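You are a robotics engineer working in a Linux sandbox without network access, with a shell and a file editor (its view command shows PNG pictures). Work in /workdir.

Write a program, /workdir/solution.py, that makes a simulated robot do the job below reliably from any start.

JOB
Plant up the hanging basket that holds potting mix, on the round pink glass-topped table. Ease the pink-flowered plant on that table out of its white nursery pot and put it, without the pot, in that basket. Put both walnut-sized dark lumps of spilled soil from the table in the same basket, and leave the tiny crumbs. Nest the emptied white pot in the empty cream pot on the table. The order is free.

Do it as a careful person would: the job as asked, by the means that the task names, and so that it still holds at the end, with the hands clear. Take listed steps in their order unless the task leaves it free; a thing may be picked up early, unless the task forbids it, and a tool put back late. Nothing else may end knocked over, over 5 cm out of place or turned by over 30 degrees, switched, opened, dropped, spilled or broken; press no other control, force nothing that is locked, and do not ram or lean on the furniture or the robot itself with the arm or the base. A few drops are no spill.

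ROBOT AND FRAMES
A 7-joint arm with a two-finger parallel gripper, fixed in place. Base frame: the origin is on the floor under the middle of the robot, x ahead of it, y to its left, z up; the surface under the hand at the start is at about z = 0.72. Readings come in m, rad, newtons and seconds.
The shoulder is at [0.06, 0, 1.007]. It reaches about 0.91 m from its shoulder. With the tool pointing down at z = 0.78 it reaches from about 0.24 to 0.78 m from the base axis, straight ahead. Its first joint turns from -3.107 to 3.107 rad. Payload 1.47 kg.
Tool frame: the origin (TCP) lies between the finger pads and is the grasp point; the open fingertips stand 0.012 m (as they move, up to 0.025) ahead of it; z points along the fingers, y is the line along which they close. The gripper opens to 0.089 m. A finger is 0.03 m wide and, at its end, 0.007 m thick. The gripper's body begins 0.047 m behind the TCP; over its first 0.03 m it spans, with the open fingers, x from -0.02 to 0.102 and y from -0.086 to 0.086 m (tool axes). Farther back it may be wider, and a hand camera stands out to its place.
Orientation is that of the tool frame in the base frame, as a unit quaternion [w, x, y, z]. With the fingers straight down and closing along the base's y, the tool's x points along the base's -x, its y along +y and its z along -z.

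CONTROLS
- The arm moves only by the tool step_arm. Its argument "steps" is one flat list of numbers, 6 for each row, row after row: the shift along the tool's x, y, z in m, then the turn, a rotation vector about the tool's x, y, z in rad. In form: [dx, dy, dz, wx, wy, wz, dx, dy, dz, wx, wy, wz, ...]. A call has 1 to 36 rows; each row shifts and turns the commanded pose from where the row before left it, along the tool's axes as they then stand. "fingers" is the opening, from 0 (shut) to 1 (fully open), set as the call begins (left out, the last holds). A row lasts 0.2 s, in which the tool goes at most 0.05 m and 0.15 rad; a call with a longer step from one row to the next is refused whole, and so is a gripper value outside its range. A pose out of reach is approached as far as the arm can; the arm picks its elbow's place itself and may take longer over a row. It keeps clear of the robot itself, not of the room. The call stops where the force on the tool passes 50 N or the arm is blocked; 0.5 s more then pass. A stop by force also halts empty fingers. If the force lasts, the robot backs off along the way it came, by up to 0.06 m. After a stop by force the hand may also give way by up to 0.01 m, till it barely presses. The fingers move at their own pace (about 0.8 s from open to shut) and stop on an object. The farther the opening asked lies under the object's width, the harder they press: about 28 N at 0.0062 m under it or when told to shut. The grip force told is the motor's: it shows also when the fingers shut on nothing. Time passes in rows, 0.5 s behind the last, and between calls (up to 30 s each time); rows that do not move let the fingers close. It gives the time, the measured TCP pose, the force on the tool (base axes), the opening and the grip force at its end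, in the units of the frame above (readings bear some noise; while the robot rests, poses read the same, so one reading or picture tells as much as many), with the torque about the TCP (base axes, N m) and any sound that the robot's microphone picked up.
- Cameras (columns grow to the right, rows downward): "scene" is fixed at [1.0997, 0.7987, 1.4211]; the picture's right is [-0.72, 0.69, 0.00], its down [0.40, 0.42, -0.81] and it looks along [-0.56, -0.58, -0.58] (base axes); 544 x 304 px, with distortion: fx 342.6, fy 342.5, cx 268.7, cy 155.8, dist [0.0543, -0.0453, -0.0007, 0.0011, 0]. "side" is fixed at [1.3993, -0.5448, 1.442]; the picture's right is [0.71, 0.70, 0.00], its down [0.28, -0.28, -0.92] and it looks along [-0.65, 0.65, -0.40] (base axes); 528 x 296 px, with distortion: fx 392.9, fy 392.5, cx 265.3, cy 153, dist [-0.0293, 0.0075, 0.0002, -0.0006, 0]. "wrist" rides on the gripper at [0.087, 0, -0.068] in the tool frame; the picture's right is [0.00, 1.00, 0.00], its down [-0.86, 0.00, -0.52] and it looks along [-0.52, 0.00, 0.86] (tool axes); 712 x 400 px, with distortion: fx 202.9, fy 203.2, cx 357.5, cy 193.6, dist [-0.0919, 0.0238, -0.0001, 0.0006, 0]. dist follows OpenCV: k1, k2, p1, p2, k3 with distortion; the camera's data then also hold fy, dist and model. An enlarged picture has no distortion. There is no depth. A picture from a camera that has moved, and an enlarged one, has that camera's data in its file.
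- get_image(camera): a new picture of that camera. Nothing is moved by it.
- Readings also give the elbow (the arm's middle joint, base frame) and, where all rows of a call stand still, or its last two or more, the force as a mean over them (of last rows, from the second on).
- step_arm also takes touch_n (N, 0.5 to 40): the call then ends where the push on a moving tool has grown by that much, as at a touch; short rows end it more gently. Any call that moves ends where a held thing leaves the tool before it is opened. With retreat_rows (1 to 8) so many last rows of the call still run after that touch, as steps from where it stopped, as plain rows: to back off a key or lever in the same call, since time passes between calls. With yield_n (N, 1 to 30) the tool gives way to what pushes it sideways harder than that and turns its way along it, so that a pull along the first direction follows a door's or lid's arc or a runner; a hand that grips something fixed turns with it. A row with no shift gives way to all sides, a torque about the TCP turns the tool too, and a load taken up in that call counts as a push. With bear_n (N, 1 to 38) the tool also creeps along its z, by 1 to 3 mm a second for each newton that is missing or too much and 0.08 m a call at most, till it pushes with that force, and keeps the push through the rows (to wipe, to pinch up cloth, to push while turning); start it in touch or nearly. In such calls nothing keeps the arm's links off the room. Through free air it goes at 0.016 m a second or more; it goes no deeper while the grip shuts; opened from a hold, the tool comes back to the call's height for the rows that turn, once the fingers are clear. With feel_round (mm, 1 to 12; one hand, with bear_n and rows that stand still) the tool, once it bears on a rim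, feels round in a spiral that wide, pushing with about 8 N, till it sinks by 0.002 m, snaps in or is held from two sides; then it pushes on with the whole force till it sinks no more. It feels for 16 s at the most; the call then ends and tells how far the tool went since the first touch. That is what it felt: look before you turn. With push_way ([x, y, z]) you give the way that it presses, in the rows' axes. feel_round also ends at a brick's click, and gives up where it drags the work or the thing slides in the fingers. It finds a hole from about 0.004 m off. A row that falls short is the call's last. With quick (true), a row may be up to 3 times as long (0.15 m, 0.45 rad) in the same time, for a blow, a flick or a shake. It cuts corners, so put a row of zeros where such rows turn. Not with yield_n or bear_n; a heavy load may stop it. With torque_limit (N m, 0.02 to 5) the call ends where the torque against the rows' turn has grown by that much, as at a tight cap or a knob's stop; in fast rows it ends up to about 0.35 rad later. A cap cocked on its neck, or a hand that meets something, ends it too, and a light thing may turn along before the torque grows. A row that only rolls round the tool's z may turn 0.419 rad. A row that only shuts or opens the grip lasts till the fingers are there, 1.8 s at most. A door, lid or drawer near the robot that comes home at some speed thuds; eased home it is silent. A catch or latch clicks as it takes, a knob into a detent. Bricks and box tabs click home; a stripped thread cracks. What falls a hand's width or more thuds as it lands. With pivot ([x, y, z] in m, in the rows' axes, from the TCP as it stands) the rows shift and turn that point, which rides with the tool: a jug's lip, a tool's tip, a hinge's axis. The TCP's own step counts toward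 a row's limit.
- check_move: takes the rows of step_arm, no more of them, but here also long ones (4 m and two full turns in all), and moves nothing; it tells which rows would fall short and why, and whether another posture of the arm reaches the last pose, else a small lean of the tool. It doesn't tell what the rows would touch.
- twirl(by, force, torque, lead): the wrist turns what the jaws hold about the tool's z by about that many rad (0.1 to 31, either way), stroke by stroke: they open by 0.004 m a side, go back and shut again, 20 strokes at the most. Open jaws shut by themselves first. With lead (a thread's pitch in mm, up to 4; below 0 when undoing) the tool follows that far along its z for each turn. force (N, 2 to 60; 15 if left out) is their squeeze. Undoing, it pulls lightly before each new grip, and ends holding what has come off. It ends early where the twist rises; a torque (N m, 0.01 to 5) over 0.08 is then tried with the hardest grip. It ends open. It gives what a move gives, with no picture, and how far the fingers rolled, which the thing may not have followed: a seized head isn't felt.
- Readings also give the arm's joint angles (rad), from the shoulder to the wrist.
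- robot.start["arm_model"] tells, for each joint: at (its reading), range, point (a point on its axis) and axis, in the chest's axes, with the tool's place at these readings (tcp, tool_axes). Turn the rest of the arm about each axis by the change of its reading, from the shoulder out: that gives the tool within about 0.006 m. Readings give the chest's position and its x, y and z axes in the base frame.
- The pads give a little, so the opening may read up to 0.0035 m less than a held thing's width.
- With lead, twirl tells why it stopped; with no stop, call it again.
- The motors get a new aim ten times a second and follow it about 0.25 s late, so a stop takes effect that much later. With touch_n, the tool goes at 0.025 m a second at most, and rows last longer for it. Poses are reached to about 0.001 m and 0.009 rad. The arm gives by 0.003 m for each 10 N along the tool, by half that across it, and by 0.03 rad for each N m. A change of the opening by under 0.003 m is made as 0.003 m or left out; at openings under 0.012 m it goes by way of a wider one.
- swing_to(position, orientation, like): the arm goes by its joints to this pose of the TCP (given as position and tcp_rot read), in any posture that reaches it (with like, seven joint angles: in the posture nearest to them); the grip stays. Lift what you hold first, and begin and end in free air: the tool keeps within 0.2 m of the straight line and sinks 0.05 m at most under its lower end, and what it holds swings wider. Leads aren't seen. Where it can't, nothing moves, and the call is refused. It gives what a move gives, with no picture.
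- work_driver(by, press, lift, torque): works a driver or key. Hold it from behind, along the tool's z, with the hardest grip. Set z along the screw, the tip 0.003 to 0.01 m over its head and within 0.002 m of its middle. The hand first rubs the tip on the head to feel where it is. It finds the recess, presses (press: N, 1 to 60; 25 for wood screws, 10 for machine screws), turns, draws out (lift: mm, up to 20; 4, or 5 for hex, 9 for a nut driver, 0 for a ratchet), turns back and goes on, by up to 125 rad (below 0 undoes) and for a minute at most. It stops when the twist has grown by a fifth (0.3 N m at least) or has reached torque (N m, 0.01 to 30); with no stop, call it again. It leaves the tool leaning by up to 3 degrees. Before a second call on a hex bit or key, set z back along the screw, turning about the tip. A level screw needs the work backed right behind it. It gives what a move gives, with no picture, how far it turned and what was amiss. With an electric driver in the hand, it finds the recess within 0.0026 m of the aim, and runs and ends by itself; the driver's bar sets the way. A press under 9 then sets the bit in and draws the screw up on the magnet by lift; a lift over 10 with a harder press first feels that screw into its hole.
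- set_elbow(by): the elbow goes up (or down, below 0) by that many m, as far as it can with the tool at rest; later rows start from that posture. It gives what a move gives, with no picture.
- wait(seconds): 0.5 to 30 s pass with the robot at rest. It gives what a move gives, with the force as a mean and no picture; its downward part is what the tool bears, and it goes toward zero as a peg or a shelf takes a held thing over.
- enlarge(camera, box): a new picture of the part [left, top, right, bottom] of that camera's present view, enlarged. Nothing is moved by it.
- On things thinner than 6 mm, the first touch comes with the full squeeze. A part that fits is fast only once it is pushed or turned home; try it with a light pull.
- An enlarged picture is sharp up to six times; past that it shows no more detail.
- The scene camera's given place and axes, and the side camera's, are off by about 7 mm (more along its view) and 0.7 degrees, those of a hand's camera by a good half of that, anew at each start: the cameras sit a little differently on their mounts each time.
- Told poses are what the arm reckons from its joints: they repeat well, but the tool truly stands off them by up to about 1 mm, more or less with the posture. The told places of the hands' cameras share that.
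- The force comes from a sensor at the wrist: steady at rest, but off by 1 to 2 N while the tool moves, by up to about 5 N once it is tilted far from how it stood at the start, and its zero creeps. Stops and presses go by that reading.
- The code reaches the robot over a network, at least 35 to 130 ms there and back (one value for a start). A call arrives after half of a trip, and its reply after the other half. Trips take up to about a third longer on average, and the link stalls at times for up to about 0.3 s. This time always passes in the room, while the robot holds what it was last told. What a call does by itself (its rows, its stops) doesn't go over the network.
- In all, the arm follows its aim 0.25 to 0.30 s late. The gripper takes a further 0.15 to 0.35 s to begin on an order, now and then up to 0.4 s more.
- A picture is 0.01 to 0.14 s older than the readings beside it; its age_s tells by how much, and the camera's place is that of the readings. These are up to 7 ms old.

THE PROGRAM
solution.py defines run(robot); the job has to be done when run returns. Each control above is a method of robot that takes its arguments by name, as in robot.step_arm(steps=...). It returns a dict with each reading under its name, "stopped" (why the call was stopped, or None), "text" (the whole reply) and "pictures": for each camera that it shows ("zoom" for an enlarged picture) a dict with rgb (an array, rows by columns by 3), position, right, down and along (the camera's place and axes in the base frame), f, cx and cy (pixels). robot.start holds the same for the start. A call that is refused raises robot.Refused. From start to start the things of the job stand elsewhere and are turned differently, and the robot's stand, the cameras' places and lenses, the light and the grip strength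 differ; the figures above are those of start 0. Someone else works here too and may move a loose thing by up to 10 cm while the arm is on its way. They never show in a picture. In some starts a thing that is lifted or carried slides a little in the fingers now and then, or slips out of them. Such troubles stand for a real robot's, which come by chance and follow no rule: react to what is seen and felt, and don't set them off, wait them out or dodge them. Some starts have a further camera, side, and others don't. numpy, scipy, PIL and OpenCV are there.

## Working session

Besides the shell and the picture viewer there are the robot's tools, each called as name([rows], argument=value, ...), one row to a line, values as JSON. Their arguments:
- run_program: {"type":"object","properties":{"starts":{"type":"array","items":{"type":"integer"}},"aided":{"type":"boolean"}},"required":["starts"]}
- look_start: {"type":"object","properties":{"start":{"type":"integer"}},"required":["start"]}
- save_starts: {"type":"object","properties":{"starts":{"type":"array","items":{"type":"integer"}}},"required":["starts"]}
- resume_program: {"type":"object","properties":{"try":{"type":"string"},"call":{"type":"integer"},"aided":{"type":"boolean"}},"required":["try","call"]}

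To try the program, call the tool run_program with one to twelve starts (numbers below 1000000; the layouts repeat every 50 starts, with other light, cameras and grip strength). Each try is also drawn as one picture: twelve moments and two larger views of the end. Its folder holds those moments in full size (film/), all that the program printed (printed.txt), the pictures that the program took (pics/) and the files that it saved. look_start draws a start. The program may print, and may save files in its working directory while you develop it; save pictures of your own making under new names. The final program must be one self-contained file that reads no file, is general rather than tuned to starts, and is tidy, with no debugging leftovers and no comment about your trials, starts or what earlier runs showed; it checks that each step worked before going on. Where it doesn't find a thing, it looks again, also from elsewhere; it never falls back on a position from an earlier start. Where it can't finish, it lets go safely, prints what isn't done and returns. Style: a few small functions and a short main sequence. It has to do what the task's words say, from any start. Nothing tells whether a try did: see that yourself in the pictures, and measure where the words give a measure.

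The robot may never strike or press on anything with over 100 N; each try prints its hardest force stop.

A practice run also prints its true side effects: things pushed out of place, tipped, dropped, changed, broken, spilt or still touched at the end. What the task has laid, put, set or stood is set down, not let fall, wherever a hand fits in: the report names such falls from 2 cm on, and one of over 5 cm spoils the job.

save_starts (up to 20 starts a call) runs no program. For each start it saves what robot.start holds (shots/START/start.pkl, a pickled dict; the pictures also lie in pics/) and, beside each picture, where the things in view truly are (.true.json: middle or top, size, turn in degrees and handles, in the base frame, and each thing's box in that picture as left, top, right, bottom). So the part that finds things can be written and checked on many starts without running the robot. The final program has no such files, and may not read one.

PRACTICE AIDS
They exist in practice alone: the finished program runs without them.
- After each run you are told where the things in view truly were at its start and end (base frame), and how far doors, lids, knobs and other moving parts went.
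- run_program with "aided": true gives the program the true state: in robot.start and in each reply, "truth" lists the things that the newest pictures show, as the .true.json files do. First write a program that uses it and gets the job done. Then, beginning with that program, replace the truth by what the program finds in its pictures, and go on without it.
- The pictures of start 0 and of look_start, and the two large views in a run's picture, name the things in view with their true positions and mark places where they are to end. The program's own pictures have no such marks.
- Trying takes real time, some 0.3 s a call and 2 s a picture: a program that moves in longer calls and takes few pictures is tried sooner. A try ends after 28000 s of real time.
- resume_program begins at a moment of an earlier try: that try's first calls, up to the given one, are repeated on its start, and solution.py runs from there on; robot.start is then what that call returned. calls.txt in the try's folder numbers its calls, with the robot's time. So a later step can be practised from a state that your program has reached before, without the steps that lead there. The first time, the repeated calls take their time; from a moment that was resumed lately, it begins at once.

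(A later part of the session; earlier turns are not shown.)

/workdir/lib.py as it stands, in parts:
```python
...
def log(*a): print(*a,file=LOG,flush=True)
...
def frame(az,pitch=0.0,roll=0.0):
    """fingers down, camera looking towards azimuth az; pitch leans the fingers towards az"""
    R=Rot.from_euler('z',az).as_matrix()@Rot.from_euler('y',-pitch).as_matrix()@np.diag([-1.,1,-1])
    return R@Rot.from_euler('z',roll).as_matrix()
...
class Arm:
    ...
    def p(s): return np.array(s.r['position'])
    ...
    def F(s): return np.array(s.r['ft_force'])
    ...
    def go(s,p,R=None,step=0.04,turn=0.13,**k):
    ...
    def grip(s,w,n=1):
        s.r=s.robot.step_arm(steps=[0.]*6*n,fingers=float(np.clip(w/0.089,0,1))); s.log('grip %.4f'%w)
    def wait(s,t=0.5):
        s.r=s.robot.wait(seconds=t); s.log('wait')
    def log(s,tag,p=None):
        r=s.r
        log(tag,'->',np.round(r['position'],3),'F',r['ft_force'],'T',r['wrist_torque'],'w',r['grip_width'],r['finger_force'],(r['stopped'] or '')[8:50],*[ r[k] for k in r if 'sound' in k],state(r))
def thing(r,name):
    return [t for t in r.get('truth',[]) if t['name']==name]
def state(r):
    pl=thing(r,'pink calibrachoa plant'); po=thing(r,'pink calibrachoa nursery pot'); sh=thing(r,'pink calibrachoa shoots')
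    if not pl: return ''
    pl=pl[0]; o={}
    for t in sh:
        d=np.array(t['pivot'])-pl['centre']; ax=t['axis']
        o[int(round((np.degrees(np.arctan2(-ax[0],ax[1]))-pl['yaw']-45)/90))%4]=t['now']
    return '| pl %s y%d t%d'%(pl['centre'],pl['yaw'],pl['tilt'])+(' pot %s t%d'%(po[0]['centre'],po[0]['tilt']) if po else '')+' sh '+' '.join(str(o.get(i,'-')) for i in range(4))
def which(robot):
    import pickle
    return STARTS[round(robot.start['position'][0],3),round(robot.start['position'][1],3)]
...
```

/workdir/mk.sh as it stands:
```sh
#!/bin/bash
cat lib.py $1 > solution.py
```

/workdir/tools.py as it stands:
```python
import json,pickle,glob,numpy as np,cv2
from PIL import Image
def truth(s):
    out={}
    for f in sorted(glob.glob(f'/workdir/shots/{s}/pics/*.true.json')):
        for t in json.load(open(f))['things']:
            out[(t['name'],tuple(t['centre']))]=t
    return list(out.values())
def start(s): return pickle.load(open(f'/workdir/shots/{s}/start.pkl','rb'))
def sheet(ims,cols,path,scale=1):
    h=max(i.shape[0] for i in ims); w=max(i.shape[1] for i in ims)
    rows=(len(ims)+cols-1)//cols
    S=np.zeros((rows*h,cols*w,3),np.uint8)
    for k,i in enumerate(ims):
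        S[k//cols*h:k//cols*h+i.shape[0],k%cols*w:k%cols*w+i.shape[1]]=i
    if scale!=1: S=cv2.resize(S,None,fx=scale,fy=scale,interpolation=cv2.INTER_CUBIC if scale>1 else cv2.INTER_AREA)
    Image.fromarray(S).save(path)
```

```bash
cd /workdir; ls runs/007_start0; grep -v '^go.*XX' runs/007_start0/log.txt | sed 's/T \[[^]]*\]//; s/pot \[.*\] t[0-9]*//; s/w 0.0[0-9]* [0-9.]*//' | cut -c1-170; python3 -c "
from tools import *
fs=sorted(glob.glob('runs/007_start0/pics/*zoom.png'))
sheet([np.array(Image.open(f).convert('RGB')) for f in fs[:8]],3,'v/a.png',1)"
```

```text
calls.txt
film
film.png
log.txt
pics
printed.txt
solution.py
go -> [ 4.50e-01 -1.00e-03  1.12e+00] F [0.3, 0.1, 0.3]    | pl [0.413, 0.158, 0.776] y-45 t0  sh 0.1 0.2 0.2 0.1
grip 0.0000 -> [ 4.490e-01 -1.000e-03  1.119e+00] F [0.1, -0.1, 0.3]    | pl [0.413, 0.158, 0.776] y-45 t0  sh 0.1 0.2 0.2 0.1
stiffness, -y shoot, from top r=.07
go -> [0.413 0.089 1.021] F [0.1, -0.6, -0.1]    | pl [0.413, 0.158, 0.776] y-45 t0  sh 0.1 0.2 0.2 0.1
go -> [0.413 0.088 0.996] F [0.0, -0.3, 0.3]    | pl [0.413, 0.158, 0.776] y-45 t0  sh 0.1 0.2 0.2 0.1
wait -> [0.413 0.088 0.996] F [-0.2, -0.3, 0.1]    | pl [0.413, 0.158, 0.776] y-45 t0  sh 0.1 0.2 0.2 0.1
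go -> [0.414 0.088 0.987] F [-0.4, -0.1, -0.1]    | pl [0.413, 0.158, 0.776] y-45 t0  sh 0.1 0.2 0.2 0.1
wait -> [0.414 0.088 0.987] F [-0.2, -0.1, 0.1]    | pl [0.413, 0.158, 0.776] y-45 t0  sh 0.1 0.2 0.2 0.1
go -> [0.413 0.088 0.979] F [-0.1, -0.1, 0.0]    | pl [0.413, 0.158, 0.776] y-45 t0  sh 0.1 0.2 0.2 0.1
wait -> [0.413 0.088 0.979] F [-0.3, 0.0, 0.1]    | pl [0.413, 0.158, 0.776] y-45 t0  sh 0.1 0.2 0.2 0.1
go -> [0.412 0.088 0.971] F [-0.1, -0.4, 0.4]    | pl [0.413, 0.158, 0.776] y-45 t0  sh 0.1 0.2 0.2 0.8
wait -> [0.412 0.088 0.971] F [0.0, -0.3, 0.3]    | pl [0.413, 0.158, 0.776] y-45 t0  sh 0.1 0.2 0.2 0.8
go -> [0.414 0.088 0.964] F [-1.4, -3.0, 7.0]    | pl [0.413, 0.158, 0.776] y-45 t0  sh 0.2 0.2 0.2 7.3
wait -> [0.414 0.088 0.964] F [0.1, -0.3, 0.4]    | pl [0.414, 0.159, 0.776] y-44 t0  sh 0.2 0.3 0.3 7.7
go -> [0.414 0.087 0.957] F [0.4, -2.7, 4.9]    | pl [0.414, 0.162, 0.776] y-43 t0  sh 0.2 0.3 0.3 12.5
wait -> [0.414 0.087 0.957] F [0.6, -2.4, 4.5]    | pl [0.414, 0.162, 0.776] y-43 t0  sh 0.2 0.3 0.3 12.8
go -> [0.412 0.089 0.946] F [0.3, -0.6, 3.9]    | pl [0.413, 0.185, 0.779] y-42 t5  sh 0.4 0.4 0.5 18.1
wait -> [0.412 0.089 0.946] F [0.2, -0.8, 4.7]    | pl [0.413, 0.185, 0.779] y-42 t5  sh 0.4 0.4 0.5 17.9
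go -> [0.414 0.088 0.942] F [0.0, -2.0, 8.4]    | pl [0.415, 0.187, 0.779] y-43 t2  sh 0.4 0.4 0.5 23.7
wait -> [0.414 0.088 0.941] F [-0.2, -2.1, 8.1]    | pl [0.415, 0.189, 0.78] y-42 t2  sh 0.4 0.4 0.5 24.5
go -> [0.412 0.088 1.076] F [0.1, -0.3, -0.3]    | pl [0.417, 0.19, 0.776] y-46 t0  sh 0.5 0.8 0.6 0.3
underside
go -> [ 0.467 -0.06   1.05 ] F [0.5, 1.7, -0.2]    | pl [0.417, 0.19, 0.776] y-46 t0  sh 0.5 0.8 0.6 0.3
go -> [ 0.417 -0.031  0.95 ] F [1.4, 2.7, -0.3]    | pl [0.417, 0.19, 0.776] y-46 t0  sh 0.5 0.8 0.6 0.3
go -> [ 0.416 -0.01   0.849] F [1.2, 2.7, -0.4]    | pl [0.417, 0.19, 0.776] y-46 t0  sh 0.5 0.8 0.6 0.3
go -> [ 0.417 -0.01   0.82 ] F [1.5, 2.6, -0.2]    | pl [0.417, 0.19, 0.776] y-46 t0  sh 0.5 0.8 0.6 0.3
go -> [0.417 0.055 0.821] F [1.3, 2.6, 0.0]    | pl [0.417, 0.19, 0.776] y-46 t0  sh 0.5 0.8 0.6 0.3
r 0.11
go -> [0.417 0.055 0.828] F [1.5, 2.6, -0.3]    | pl [0.417, 0.19, 0.776] y-46 t0  sh 0.5 0.8 0.6 0.3
go -> [0.417 0.055 0.835] F [1.6, 2.8, -0.3]    | pl [0.417, 0.19, 0.776] y-46 t0  sh 0.5 0.8 0.6 0.3
go -> [0.418 0.056 0.844] F [1.4, 2.7, -0.3]    | pl [0.417, 0.19, 0.776] y-46 t0  sh 0.5 0.8 0.6 0.3
go -> [0.416 0.055 0.852] F [1.0, 2.5, -0.5]    | pl [0.417, 0.19, 0.776] y-46 t0  sh 0.5 0.8 0.6 0.3
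go -> [0.418 0.055 0.86 ] F [1.3, 2.5, -0.4]    | pl [0.417, 0.19, 0.776] y-46 t0  sh 0.5 0.8 0.6 -1.1
go -> [0.417 0.055 0.868] F [1.5, 2.7, -0.3]    | pl [0.417, 0.19, 0.776] y-46 t0  sh 0.5 0.8 0.6 -4.5
go -> [0.417 0.055 0.876] F [1.5, 2.7, -0.6]    | pl [0.417, 0.19, 0.776] y-46 t0  sh 0.5 0.8 0.6 -7.9
go -> [0.418 0.056 0.884] F [1.5, 2.1, -0.1]    | pl [0.417, 0.19, 0.776] y-46 t0  sh 0.5 0.8 0.6 -10.4
go -> [0.417 0.054 0.892] F [1.6, 2.2, -0.2]    | pl [0.417, 0.19, 0.776] y-46 t0  sh 0.5 0.8 0.6 -8.5
go -> [0.417 0.055 0.9  ] F [1.0, 2.3, -0.3]    | pl [0.417, 0.19, 0.776] y-46 t0  sh 0.5 0.8 0.6 -8.1
go -> [ 0.417 -0.01   0.88 ] F [1.5, 2.6, 0.0]    | pl [0.417, 0.19, 0.776] y-46 t0  sh 0.5 0.8 0.6 1.0
go -> [ 0.417 -0.01   0.85 ] F [1.4, 2.4, 0.1]    | pl [0.417, 0.19, 0.776] y-46 t0  sh 0.5 0.8 0.6 1.0
go -> [ 0.417 -0.01   0.82 ] F [1.5, 3.2, -0.2]    | pl [0.417, 0.19, 0.776] y-46 t0  sh 0.5 0.8 0.6 1.0
go -> [0.417 0.075 0.82 ] F [1.4, 2.6, -0.1]    | pl [0.417, 0.19, 0.776] y-46 t0  sh 0.5 0.8 0.6 1.0
r 0.09
go -> [0.416 0.075 0.828] F [1.1, 2.9, -0.3]    | pl [0.417, 0.19, 0.776] y-46 t0  sh 0.5 0.8 0.6 1.0
go -> [0.417 0.075 0.836] F [1.2, 2.8, -0.4]    | pl [0.417, 0.19, 0.776] y-46 t0  sh 0.5 0.8 0.6 1.0
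go -> [0.417 0.075 0.844] F [1.6, 2.8, -0.4]    | pl [0.417, 0.19, 0.776] y-46 t0  sh 0.5 0.8 0.6 1.0
go -> [0.417 0.075 0.852] F [1.3, 2.8, -0.4]    | pl [0.417, 0.19, 0.776] y-46 t0  sh 0.5 0.8 0.6 -2.7
go -> [0.417 0.075 0.86 ] F [1.7, 2.7, -0.3]    | pl [0.417, 0.19, 0.776] y-46 t0  sh 0.5 0.8 0.6 -7.0
go -> [0.417 0.075 0.869] F [1.7, 2.6, -0.6]    | pl [0.416, 0.19, 0.776] y-46 t0  sh 0.5 0.8 0.6 -11.0
go -> [0.416 0.076 0.876] F [1.5, 2.6, -0.8]    | pl [0.416, 0.19, 0.776] y-47 t0  sh 0.5 0.8 0.6 -14.7
go -> [0.417 0.076 0.884] F [1.7, 2.5, -1.0]    | pl [0.416, 0.19, 0.776] y-47 t0  sh 0.5 0.8 0.6 -18.1
go -> [0.417 0.074 0.892] F [1.6, 2.5, -1.0]    | pl [0.415, 0.191, 0.777] y-49 t1  sh 0.5 0.8 0.6 -19.0
go -> [0.417 0.075 0.9  ] F [1.5, 2.4, -0.7]    | pl [0.415, 0.192, 0.777] y-50 t1  sh 0.5 0.8 0.6 -20.0
go -> [ 0.417 -0.01   0.88 ] F [1.5, 2.9, 0.0]    | pl [0.415, 0.19, 0.776] y-50 t0  sh 0.5 0.8 0.6 1.2
go -> [ 0.415 -0.01   0.85 ] F [1.4, 2.6, -0.4]    | pl [0.415, 0.19, 0.776] y-50 t0  sh 0.5 0.8 0.6 1.2
go -> [ 0.415 -0.01   0.821] F [1.1, 2.8, -0.6]    | pl [0.415, 0.19, 0.776] y-50 t0  sh 0.5 0.8 0.6 1.2
go -> [0.415 0.096 0.82 ] F [1.5, 2.6, -0.4]    | pl [0.415, 0.19, 0.776] y-50 t0  sh 0.5 0.8 0.6 1.2
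r 0.07
go -> [0.415 0.094 0.827] F [1.5, 2.8, -0.3]    | pl [0.415, 0.19, 0.776] y-50 t0  sh 0.5 0.8 0.6 1.2
go -> [0.415 0.095 0.836] F [1.3, 2.4, -0.3]    | pl [0.415, 0.19, 0.776] y-50 t0  sh 0.5 0.8 0.6 1.2
go -> [0.416 0.095 0.844] F [1.3, 2.9, -0.1]    | pl [0.415, 0.19, 0.776] y-50 t0  sh 0.5 0.8 0.6 -1.2
go -> [0.415 0.096 0.852] F [1.8, 2.7, -0.7]    | pl [0.414, 0.19, 0.776] y-50 t0  sh 0.5 0.8 0.6 -7.8
go -> [0.415 0.094 0.86 ] F [1.5, 2.3, -0.6]    | pl [0.414, 0.19, 0.776] y-50 t0  sh 0.5 0.8 0.6 -12.5
go -> [0.415 0.096 0.868] F [1.6, 2.6, -0.9]    | pl [0.414, 0.19, 0.776] y-50 t0  sh 0.5 0.8 0.6 -17.0
go -> [0.415 0.095 0.876] F [1.5, 2.5, -0.9]    | pl [0.414, 0.191, 0.777] y-51 t1  sh 0.5 0.8 0.6 -18.8
go -> [0.415 0.095 0.884] F [1.9, 2.3, -1.0]    | pl [0.414, 0.192, 0.777] y-51 t2  sh 0.5 0.8 0.6 -21.7
go -> [0.415 0.094 0.892] F [1.8, 2.6, -1.0]    | pl [0.413, 0.193, 0.778] y-52 t3  sh 0.5 0.8 0.6 -21.4
go -> [0.415 0.096 0.9  ] F [1.5, 2.4, -0.8]    | pl [0.413, 0.196, 0.779] y-53 t5  sh 0.5 0.8 0.6 -20.1
go -> [ 0.415 -0.011  0.88 ] F [1.4, 2.8, -0.2]    | pl [0.412, 0.19, 0.776] y-54 t0  sh 0.5 0.6 0.6 1.0
```

View /workdir/v/a.png

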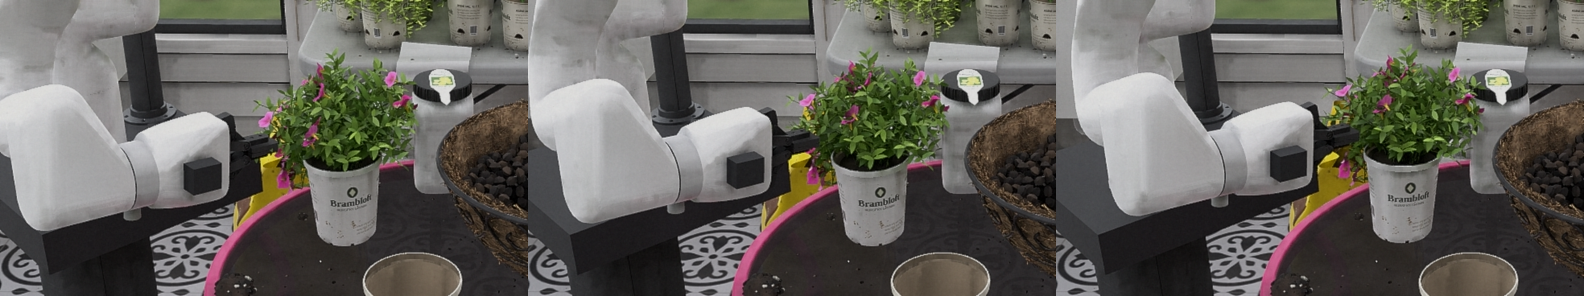

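```bash
cd /workdir
cat > e5.py <<'E'
def run(robot):
    a=Arm(robot); a.log=lambda *x:None
    k={0:0,32:1,24:2,44:3}[which(robot)]
    def pose():
        t=thing(a.r,'pink calibrachoa plant')[0]; y=np.radians(t['yaw']+45+90*k)
        return np.array(t['centre'][:2]),y
    def sh():
        s=state(a.r).split('sh ')[1].split(); return np.array([float(x) if x!='-' else 0 for x in s])
    P,y=pose()
    off=np.pi/2 if k in (2,3) else -np.pi/2
    a.go([*P,1.1],frame(-1.5)); a.grip(0.0,5)
    out=[]
    for t in (0,-0.03,0.03,-0.06,0.06):
        z=1.015
        for rad in np.arange(-0.012,0.125,0.012):
            P,y=pose(); u=np.array([np.cos(y),np.sin(y)]); v=np.array([-u[1],u[0]])
            q=P+rad*u+t*v; R=frame([y-np.pi/2,y+np.pi/2,y+np.pi/2,y-np.pi/2][k])
            z=min(1.015,z+0.022)
            a.go([*q,max(z,a.p[2])],R); a.go([*q,z],R)
            s0=sh(); F0=a.F; P0=pose()[0]
            while z>0.90:
                z-=0.003; a.go([*q,z],R)
                d=sh()-s0
                if np.abs(d).max()>0.25 or a.F[2]-F0[2]>0.8 or np.linalg.norm(pose()[0]-P0)>0.0015: break
            out.append([t,rad,a.p[2]-0.025,*d,*(a.F-F0)])
            a.go([*q,min(1.015,z+0.022)],R)
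        a.go([*q,1.03],R)
    np.save('probe.npy',out)
E
./mk.sh e5.py
```

```text
(no output)
```

run_program(starts=[0,32,24,44], aided=true)

```text
start 0: the program ran to its end; ended at 662 s after 747 calls; force stops 0; side effects: none; picture: runs/008_start0/film.png
truly, at the start (base frame, m): pink calibrachoa plant middle [0.413, 0.158, 0.776], turned -45.0 degrees; planted hanging basket middle [0.679, 0.379, 0.798], turned -35.0 degrees; soil clod middle [0.441, -0.01, 0.736], turned 29.0 degrees; soil clod middle [0.57, 0.038, 0.732], turned -29.0 degrees; pink calibrachoa nursery pot middle [0.413, 0.158, 0.781], turned -165.0 degrees; spare nursery pot middle [0.707, 0.057, 0.781], turned -45.0 degrees; plant label middle [0.417, 0.374, 0.89], turned 51.0 degrees; plant food jar lid middle [0.395, 0.393, 0.88], turned -39.0 degrees; pink calibrachoa shoots middle [0.412, 0.221, 0.901], turned to 0.2 degrees (shut 0.0, open -50.0); plant food jar middle [0.395, 0.393, 0.803], turned -39.0 degrees; pink calibrachoa shoots middle [0.343, 0.167, 0.874], turned to 0.2 degrees (shut 0.0, open -50.0); pink calibrachoa shoots middle [0.473, 0.154, 0.904], turned to 0.1 degrees (shut 0.0, open -50.0); pink calibrachoa shoots middle [0.419, 0.096, 0.896], turned to 0.1 degrees (shut 0.0, open -50.0); basket hanger hook middle [0.481, 0.474, 0.723], turned 15.0 degrees
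truly, at the end (base frame, m): pink calibrachoa plant middle [0.41, 0.158, 0.776], turned -43.0 degrees; planted hanging basket middle [0.679, 0.379, 0.798], turned -35.0 degrees; soil clod middle [0.441, -0.01, 0.736], turned 29.0 degrees; soil clod middle [0.57, 0.038, 0.732], turned -29.0 degrees; pink calibrachoa nursery pot middle [0.408, 0.158, 0.781], turned -166.0 degrees; spare nursery pot middle [0.707, 0.057, 0.781], turned -45.0 degrees; pink calibrachoa shoots middle [0.47, 0.157, 0.904], turned to 0.0 degrees (shut 0.0, open -50.0); pink calibrachoa shoots middle [0.406, 0.223, 0.9], turned to 1.3 degrees (shut 0.0, open -50.0); pink calibrachoa shoots middle [0.417, 0.096, 0.895], turned to 1.2 degrees (shut 0.0, open -50.0); plant label middle [0.417, 0.374, 0.89], turned 51.0 degrees; pink calibrachoa shoots middle [0.338, 0.165, 0.873], turned to 0.8 degrees (shut 0.0, open -50.0); plant food jar lid middle [0.395, 0.393, 0.88], turned -39.0 degrees; plant food jar middle [0.395, 0.393, 0.803], turned -39.0 degrees; soil crumb middle [0.382, 0.219, 0.725], turned -45.0 degrees; soil crumb middle [0.336, 0.272, 0.725], turned -45.0 degrees; soil crumb middle [0.339, 0.305, 0.724], turned -45.0 degrees
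truly, parts that move: pink calibrachoa shoots turns from 0 (shut) to -50 (open) degrees: 0.2 at the start, 0.2 to 0.4 on the way, 0.4 at the end; pink calibrachoa shoots turns from 0 (shut) to -50 (open) degrees: 0.2 at the start, 0.1 to 0.8 on the way, 0.8 at the end; pink calibrachoa shoots turns from 0 (shut) to -50 (open) degrees: 0.1 at the start, -0.3 to 3.2 on the way, 1.7 at the end; pink calibrachoa shoots turns from 0 (shut) to -50 (open) degrees: 0.1 at the start, 0.1 to 0.9 on the way, 0.8 at the end; pink calibrachoa shoots turns from 0 (shut) to -50 (open) degrees: 0.2 at the start, 0.2 to 1.3 on the way, 0.9 at the end; pink calibrachoa shoots turns from 0 (shut) to -50 (open) degrees: -0.2 at the start, -0.3 to 2.2 on the way, -0.3 at the end; pink calibrachoa shoots turns from 0 (shut) to -50 (open) degrees: 0.2 at the start, 0.2 to 0.2 on the way, 0.2 at the end; pink calibrachoa shoots turns from 0 (shut) to -50 (open) degrees: 0.8 at the start, 0.8 to 0.8 on the way, 0.8 at the end

start 32: the program ran to its end; ended at 611 s after 732 calls; force stops 0; side effects: none; picture: runs/008_start32/film.png
truly, at the start (base frame, m): pink calibrachoa plant middle [0.413, 0.158, 0.776], turned -45.0 degrees; planted hanging basket middle [0.679, 0.379, 0.798], turned -35.0 degrees; soil clod middle [0.461, -0.002, 0.736], turned 84.0 degrees; soil clod middle [0.616, -0.016, 0.732], turned -16.0 degrees; pink calibrachoa nursery pot middle [0.413, 0.158, 0.781], turned -165.0 degrees; spare nursery pot middle [0.707, 0.057, 0.781], turned -45.0 degrees; pink calibrachoa shoots middle [0.412, 0.221, 0.901], turned to 0.2 degrees (shut 0.0, open -50.0); plant label middle [0.417, 0.374, 0.89], turned 51.0 degrees; pink calibrachoa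 shoots middle [0.473, 0.154, 0.904], turned to 0.1 degrees (shut 0.0, open -50.0); pink calibrachoa shoots middle [0.343, 0.167, 0.874], turned to 0.2 degrees (shut 0.0, open -50.0); plant food jar lid middle [0.395, 0.393, 0.88], turned -39.0 degrees; pink calibrachoa shoots middle [0.419, 0.096, 0.896], turned to 0.1 degrees (shut 0.0, open -50.0); plant food jar middle [0.395, 0.393, 0.803], turned -39.0 degrees
truly, at the end (base frame, m): pink calibrachoa plant middle [0.414, 0.146, 0.776], turned -39.0 degrees; planted hanging basket middle [0.679, 0.379, 0.798], turned -35.0 degrees; soil clod middle [0.461, -0.002, 0.736], turned 84.0 degrees; soil clod middle [0.616, -0.016, 0.732], turned -16.0 degrees; pink calibrachoa nursery pot middle [0.415, 0.146, 0.781], turned -163.0 degrees; spare nursery pot middle [0.707, 0.057, 0.781], turned -45.0 degrees; pink calibrachoa shoots middle [0.405, 0.21, 0.9], turned to 1.2 degrees (shut 0.0, open -50.0); pink calibrachoa shoots middle [0.342, 0.147, 0.872], turned to 1.5 degrees (shut 0.0, open -50.0); plant label middle [0.417, 0.374, 0.89], turned 51.0 degrees; plant food jar lid middle [0.395, 0.393, 0.88], turned -39.0 degrees; pink calibrachoa shoots middle [0.475, 0.149, 0.903], turned to 1.1 degrees (shut 0.0, open -50.0); pink calibrachoa shoots middle [0.426, 0.085, 0.895], turned to 0.3 degrees (shut 0.0, open -50.0); plant food jar middle [0.395, 0.393, 0.803], turned -39.0 degrees; soil crumb middle [0.336, 0.272, 0.725], turned -45.0 degrees; soil crumb middle [0.382, 0.219, 0.725], turned -45.0 degrees; basket hanger cord middle [0.498, 0.392, 0.723]
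truly, parts that move: pink calibrachoa shoots turns from 0 (shut) to -50 (open) degrees: 0.2 at the start, 0.2 to 1.2 on the way, 0.9 at the end; pink calibrachoa shoots turns from 0 (shut) to -50 (open) degrees: 0.1 at the start, 0.1 to 1.3 on the way, 0.9 at the end; pink calibrachoa shoots turns from 0 (shut) to -50 (open) degrees: 0.2 at the start, 0.2 to 1.3 on the way, 1.3 at the end; pink calibrachoa shoots turns from 0 (shut) to -50 (open) degrees: 0.1 at the start, 0.1 to 0.2 on the way, 0.2 at the end; pink calibrachoa shoots turns from 0 (shut) to -50 (open) degrees: 2.3 at the start, 1.2 to 2.3 on the way, 1.3 at the end; pink calibrachoa shoots turns from 0 (shut) to -50 (open) degrees: 0.9 at the start, 0.9 to 0.9 on the way, 0.9 at the end; pink calibrachoa shoots turns from 0 (shut) to -50 (open) degrees: 1.3 at the start, 1.3 to 1.3 on the way, 1.3 at the end; pink calibrachoa shoots turns from 0 (shut) to -50 (open) degrees: 0.2 at the start, 0.2 to 0.2 on the way, 0.2 at the end

start 24: the program ran to its end; ended at 640 s after 734 calls; force stops 0; side effects: none; picture: runs/008_start24/film.png
truly, at the start (base frame, m): pink calibrachoa plant middle [0.413, 0.158, 0.776], turned -45.0 degrees; planted hanging basket middle [0.679, 0.379, 0.798], turned -35.0 degrees; soil clod middle [0.48, 0.051, 0.736], turned 13.0 degrees; soil clod middle [0.549, 0.109, 0.732], turned 15.0 degrees; pink calibrachoa nursery pot middle [0.413, 0.158, 0.781], turned -165.0 degrees; spare nursery pot middle [0.707, 0.057, 0.781], turned -45.0 degrees; pink calibrachoa shoots middle [0.343, 0.167, 0.874], turned to 0.2 degrees (shut 0.0, open -50.0); pink calibrachoa shoots middle [0.412, 0.221, 0.901], turned to 0.2 degrees (shut 0.0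, open -50.0); plant food jar lid middle [0.395, 0.393, 0.88], turned -39.0 degrees; plant label middle [0.417, 0.374, 0.89], turned 51.0 degrees; pink calibrachoa shoots middle [0.419, 0.096, 0.896], turned to 0.1 degrees (shut 0.0, open -50.0); pink calibrachoa shoots middle [0.473, 0.154, 0.904], turned to 0.1 degrees (shut 0.0, open -50.0); plant food jar middle [0.395, 0.393, 0.803], turned -39.0 degrees
truly, at the end (base frame, m): pink calibrachoa plant middle [0.423, 0.158, 0.776], turned -44.0 degrees; planted hanging basket middle [0.679, 0.379, 0.798], turned -35.0 degrees; soil clod middle [0.48, 0.051, 0.736], turned 13.0 degrees; soil clod middle [0.549, 0.109, 0.732], turned 15.0 degrees; pink calibrachoa nursery pot middle [0.42, 0.157, 0.781], turned -164.0 degrees; spare nursery pot middle [0.707, 0.057, 0.781], turned -45.0 degrees; pink calibrachoa shoots middle [0.351, 0.165, 0.872], turned to 1.4 degrees (shut 0.0, open -50.0); pink calibrachoa shoots middle [0.43, 0.095, 0.894], turned to 1.3 degrees (shut 0.0, open -50.0); pink calibrachoa shoots middle [0.42, 0.222, 0.9], turned to 1.0 degrees (shut 0.0, open -50.0); pink calibrachoa shoots middle [0.484, 0.155, 0.903], turned to 0.8 degrees (shut 0.0, open -50.0); plant label middle [0.417, 0.374, 0.89], turned 51.0 degrees; plant food jar lid middle [0.395, 0.393, 0.88], turned -39.0 degrees; soil crumb middle [0.339, 0.305, 0.724], turned -45.0 degrees; plant food jar middle [0.395, 0.393, 0.803], turned -39.0 degrees
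truly, parts that move: pink calibrachoa shoots turns from 0 (shut) to -50 (open) degrees: 0.2 at the start, -0 to 2.3 on the way, 1.4 at the end; pink calibrachoa shoots turns from 0 (shut) to -50 (open) degrees: 0.2 at the start, 0.2 to 0.2 on the way, 0.2 at the end; pink calibrachoa shoots turns from 0 (shut) to -50 (open) degrees: 0.1 at the start, 0.1 to 0.2 on the way, 0.2 at the end; pink calibrachoa shoots turns from 0 (shut) to -50 (open) degrees: 0.1 at the start, 0.1 to 0.4 on the way, 0.4 at the end; pink calibrachoa shoots turns from 0 (shut) to -50 (open) degrees: 2.3 at the start, 1.3 to 2.6 on the way, 1.5 at the end; pink calibrachoa shoots turns from 0 (shut) to -50 (open) degrees: 0.2 at the start, -0.2 to 0.7 on the way, 0.5 at the end; pink calibrachoa shoots turns from 0 (shut) to -50 (open) degrees: 0.2 at the start, 0.1 to 1.1 on the way, 1.1 at the end; pink calibrachoa shoots turns from 0 (shut) to -50 (open) degrees: 0.5 at the start, 0.5 to 0.9 on the way, 0.9 at the end

start 44: the program crashed; ended at 0 s after 0 calls; force stops 0; side effects: none; picture: runs/008_start44/film.png
truly, at the start (base frame, m): planted hanging basket middle [0.679, 0.379, 0.798], turned -35.0 degrees; soil clod middle [0.513, 0.042, 0.736], turned -7.0 degrees; soil clod middle [0.567, 0.1, 0.732], turned 144.0 degrees; pink calibrachoa nursery pot middle [0.413, 0.158, 0.781], turned -165.0 degrees; spare nursery pot middle [0.707, 0.057, 0.781], turned -45.0 degrees; pink calibrachoa shoots middle [0.412, 0.221, 0.901], turned to 0.2 degrees (shut 0.0, open -50.0); pink calibrachoa shoots middle [0.343, 0.167, 0.874], turned to 0.2 degrees (shut 0.0, open -50.0); pink calibrachoa shoots middle [0.473, 0.154, 0.904], turned to 0.1 degrees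 (shut 0.0, open -50.0); plant label middle [0.417, 0.374, 0.89], turned 51.0 degrees; pink calibrachoa shoots middle [0.419, 0.096, 0.896], turned to 0.1 degrees (shut 0.0, open -50.0); plant food jar lid middle [0.395, 0.393, 0.88], turned -39.0 degrees; plant food jar middle [0.395, 0.393, 0.803], turned -39.0 degrees
truly, at the end (base frame, m): planted hanging basket middle [0.679, 0.379, 0.798], turned -35.0 degrees; soil clod middle [0.513, 0.042, 0.736], turned -7.0 degrees; soil clod middle [0.567, 0.1, 0.732], turned 144.0 degrees; pink calibrachoa nursery pot middle [0.413, 0.158, 0.781], turned -165.0 degrees; spare nursery pot middle [0.707, 0.057, 0.781], turned -45.0 degrees; pink calibrachoa shoots middle [0.412, 0.221, 0.901], turned to 0.2 degrees (shut 0.0, open -50.0); pink calibrachoa shoots middle [0.343, 0.167, 0.874], turned to 0.2 degrees (shut 0.0, open -50.0); pink calibrachoa shoots middle [0.473, 0.154, 0.904], turned to 0.1 degrees (shut 0.0, open -50.0); plant label middle [0.417, 0.374, 0.89], turned 51.0 degrees; pink calibrachoa shoots middle [0.419, 0.096, 0.896], turned to 0.1 degrees (shut 0.0, open -50.0); plant food jar lid middle [0.395, 0.393, 0.88], turned -39.0 degrees; plant food jar middle [0.395, 0.393, 0.803], turned -39.0 degrees
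truly, parts that move: pink calibrachoa shoots turns from 0 (shut) to -50 (open) degrees: 0.2 at the start, 0.2 to 0.2 on the way, 0.2 at the end; pink calibrachoa shoots turns from 0 (shut) to -50 (open) degrees: 0.2 at the start, 0.2 to 0.2 on the way, 0.2 at the end; pink calibrachoa shoots turns from 0 (shut) to -50 (open) degrees: 0.1 at the start, 0.1 to 0.1 on the way, 0.1 at the end; pink calibrachoa shoots turns from 0 (shut) to -50 (open) degrees: 0.1 at the start, 0.1 to 0.1 on the way, 0.1 at the end
Traceback (most recent call last):
  File "solution.py", line 95, in run
    P,y=pose()
        ~~~~^^
  File "solution.py", line 91, in pose
    t=thing(a.r,'pink calibrachoa plant')[0]; y=np.radians(t['yaw']+45+90*k)
      ~~~~~~~~~~~~~~~~~~~~~~~~~~~~~~~~~~~^^^
IndexError: list index out of range
```

```bash
cd /workdir; python3 -c "
import numpy as np
for k,s in enumerate((0,32,24,44)):
    o=np.load(f'runs/008_start{s}/probe.npy'); print('shoot',k,'  r=',*['%5d'%(r*1000) for r in o[:12,1]])
    for t in sorted(set(o[:,0])):
        print('%6.2f      '%t,*['%3d%s'%(r[2]*1000,(str(np.abs(r[3:7]).argmax())+('+' if r[3+np.abs(r[3:7]).argmax()]>0 else '-')).translate(str.maketrans('0123','abcd')) if np.abs(r[3:7]).max()>0.15 else '  ') for r in o[o[:,0]==t]])
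"; cat runs/008*/log.txt | head -5
```

```text
shoot 0   r=   -12     0    12    24    36    48    60    72    84    96   108   120
 -0.06       942   944d+ 945d+ 946d+ 946d+ 949d+ 945d+ 940a+ 939a+ 921   892a+ 878a-
 -0.03       940d+ 940   948a+ 951a+ 955a+ 956a- 955a+ 955a+ 953a+ 936a- 910a+ 891a+
  0.00       958   954   955a+ 959a+ 966a+ 968a+ 970a+ 969a+ 969   957a- 930a+ 906a+
  0.03       956b+ 961b+ 964b+ 966b+ 958a+ 964a+ 971a+ 971a+ 975a+ 956a- 925a+ 918a+
  0.06       958b+ 965b+ 969b+ 968b+ 958b+ 944b+ 929a+ 934a+ 932a+ 893a- 876   872a+
shoot 1   r=   -12     0    12    24    36    48    60    72    84    96   108   120
 -0.06       959a+ 965   971a+ 974a+ 968a+ 942b+ 940b- 926b+ 906b+ 874   872   873  
 -0.03       960a+ 965a+ 968a+ 960a+ 961b+ 969b+ 966b+ 958b+ 949b+ 939b+ 925b+ 893b+
  0.00       952a+ 956c+ 954c- 950b+ 964b+ 970b- 964b+ 958b+ 950b+ 940b+ 931b+ 923b+
  0.03       955c- 959c+ 958   956c- 950c+ 953b+ 953b+ 953b+ 950b+ 943   935b+ 919b+
  0.06       949   953   957   957   954c+ 943c+ 937b+ 937b+ 934b+ 933b+ 932b+ 904b-
shoot 2   r=   -12     0    12    24    36    48    60    72    84    96   108   120
 -0.06       971b+ 967   959b+ 951b+ 944b+ 942c+ 942c+ 942c+ 940c+ 932c+ 924c+ 913c+
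 -0.03       971b+ 966b+ 957b+ 955c- 957   958c+ 958   952c+ 943c+ 932   921c+ 909c+
  0.00       957a+ 954c- 958c- 960   959   958c+ 954c- 947c+ 939c+ 927c+ 916c+ 905c+
  0.03       947a+ 942   941d+ 939c+ 946c+ 946   940c+ 935c- 929c+ 921c+ 910c+ 899c+
  0.06       946   944   942   940   939d+ 932d+ 922d+ 910c+ 913c+ 912c+ 904c+ 891c+Traceback (most recent call last):
  File "<string>", line 4, in <module>
    o=np.load(f'runs/008_start{s}/probe.npy'); print('shoot',k,'  r=',*['%5d'%(r*1000) for r in o[:12,1]])
    fid = stack.enter_context(open(os.fspath(file), "rb"))
                              ~~~~^^^^^^^^^^^^^^^^^^^^^^^
FileNotFoundError: [Errno 2] No such file or directory: 'runs/008_start44/probe.npy'
```

```bash
cd /workdir
cat > trial.py <<'E'
def plant_pose(a):
    t=thing(a.r,'pink calibrachoa plant')
    if t: return np.array(t[0]['centre'][:2]),np.radians(t[0]['yaw']+45),t[0]['centre'][2]
    return None
def trial(a,x,y,ang,pitch,ztip,flip=False,fmax=6,lift=0.03):
    """inner pad at (x,y) in the plant frame, outer finger towards ang (deg)"""
    P,yaw,_=plant_pose(a)
    Rz=Rot.from_euler('z',yaw).as_matrix()
    u=Rz@np.array([np.cos(np.radians(ang)),np.sin(np.radians(ang)),0])
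    pr=np.radians(pitch)
    zt=-np.cos(pr)*np.array([0,0,1.])-np.sin(pr)*u; yt=np.cos(pr)*u-np.sin(pr)*np.array([0,0,-1.])
    s=-1 if flip else 1
    R=np.column_stack([np.cross(s*yt,zt),s*yt,zt])
    tip=np.r_[P,0]+Rz@[x,y,0]
    tcp=lambda z: tip+[0,0,z]+0.0445*yt-0.012*zt
    log('TRIAL',x,y,ang,pitch,ztip)
    a.go(tcp(1.05),R,fingers=1.0); a.go(tcp(0.985),R)
    F0=a.F; z=0.985; fm=0
    while z>ztip:
        z-=0.004; a.go(tcp(z),R); fm=max(fm,a.F[2]-F0[2])
        if a.F[2]-F0[2]>fmax:
            a.wait()
            if a.F[2]-F0[2]>fmax: break
    s1=state(a.r); w=0.089
    while w>0.01:
        w-=0.0035; a.grip(w,1)
        if a.r['finger_force']>12: break
    ws=a.r['grip_width']; ff=a.r['finger_force']; s2=state(a.r); p=a.p
    a.go(p+[0,0,lift],R,step=0.005); a.wait(2)
    pz=plant_pose(a)[2]
    print('x %.3f y %.3f ang %d pitch %d | z %.3f Fmax %.1f | w %.3f f %.0f -> w %.3f f %.0f Fz %.1f rise %.3f'%(x,y,ang,pitch,z,fm,ws,ff,a.r['grip_width'],a.r['finger_force'],a.F[2]-F0[2],pz-0.776),state(a.r))
    a.go(p,R,step=0.005,touch_n=4); a.grip(0.089,4); a.go(a.p+[0,0,0.1],R,step=0.01)
E
cat > e6.py <<'E'
def run(robot):
    a=Arm(robot); k=which(robot)
    a.go([0.42,0.1,1.12],frame(-1.5))
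    T={0:[(0.028,0.0,0,0,0.92),(0.02,0.01,0,10,0.92),(0.012,0.01,0,0,0.92),(0.035,0.01,0,-10,0.92)],
       32:[(0.035,0.033,-45,0,0.92),(0.03,-0.03,45,0,0.92),(0.05,-0.045,90,0,0.91),(0.03,-0.045,90,0,0.91)],
       24:[(0.0,0.035,90,0,0.92),(0.0,-0.025,-90,0,0.92),(-0.015,0,180,0,0.92),(0.03,0.035,135,0,0.92)]}[k]
    for t in T: trial(a,*t)
E
cat lib.py trial.py e6.py > solution.py
```

```text
(no output)
```

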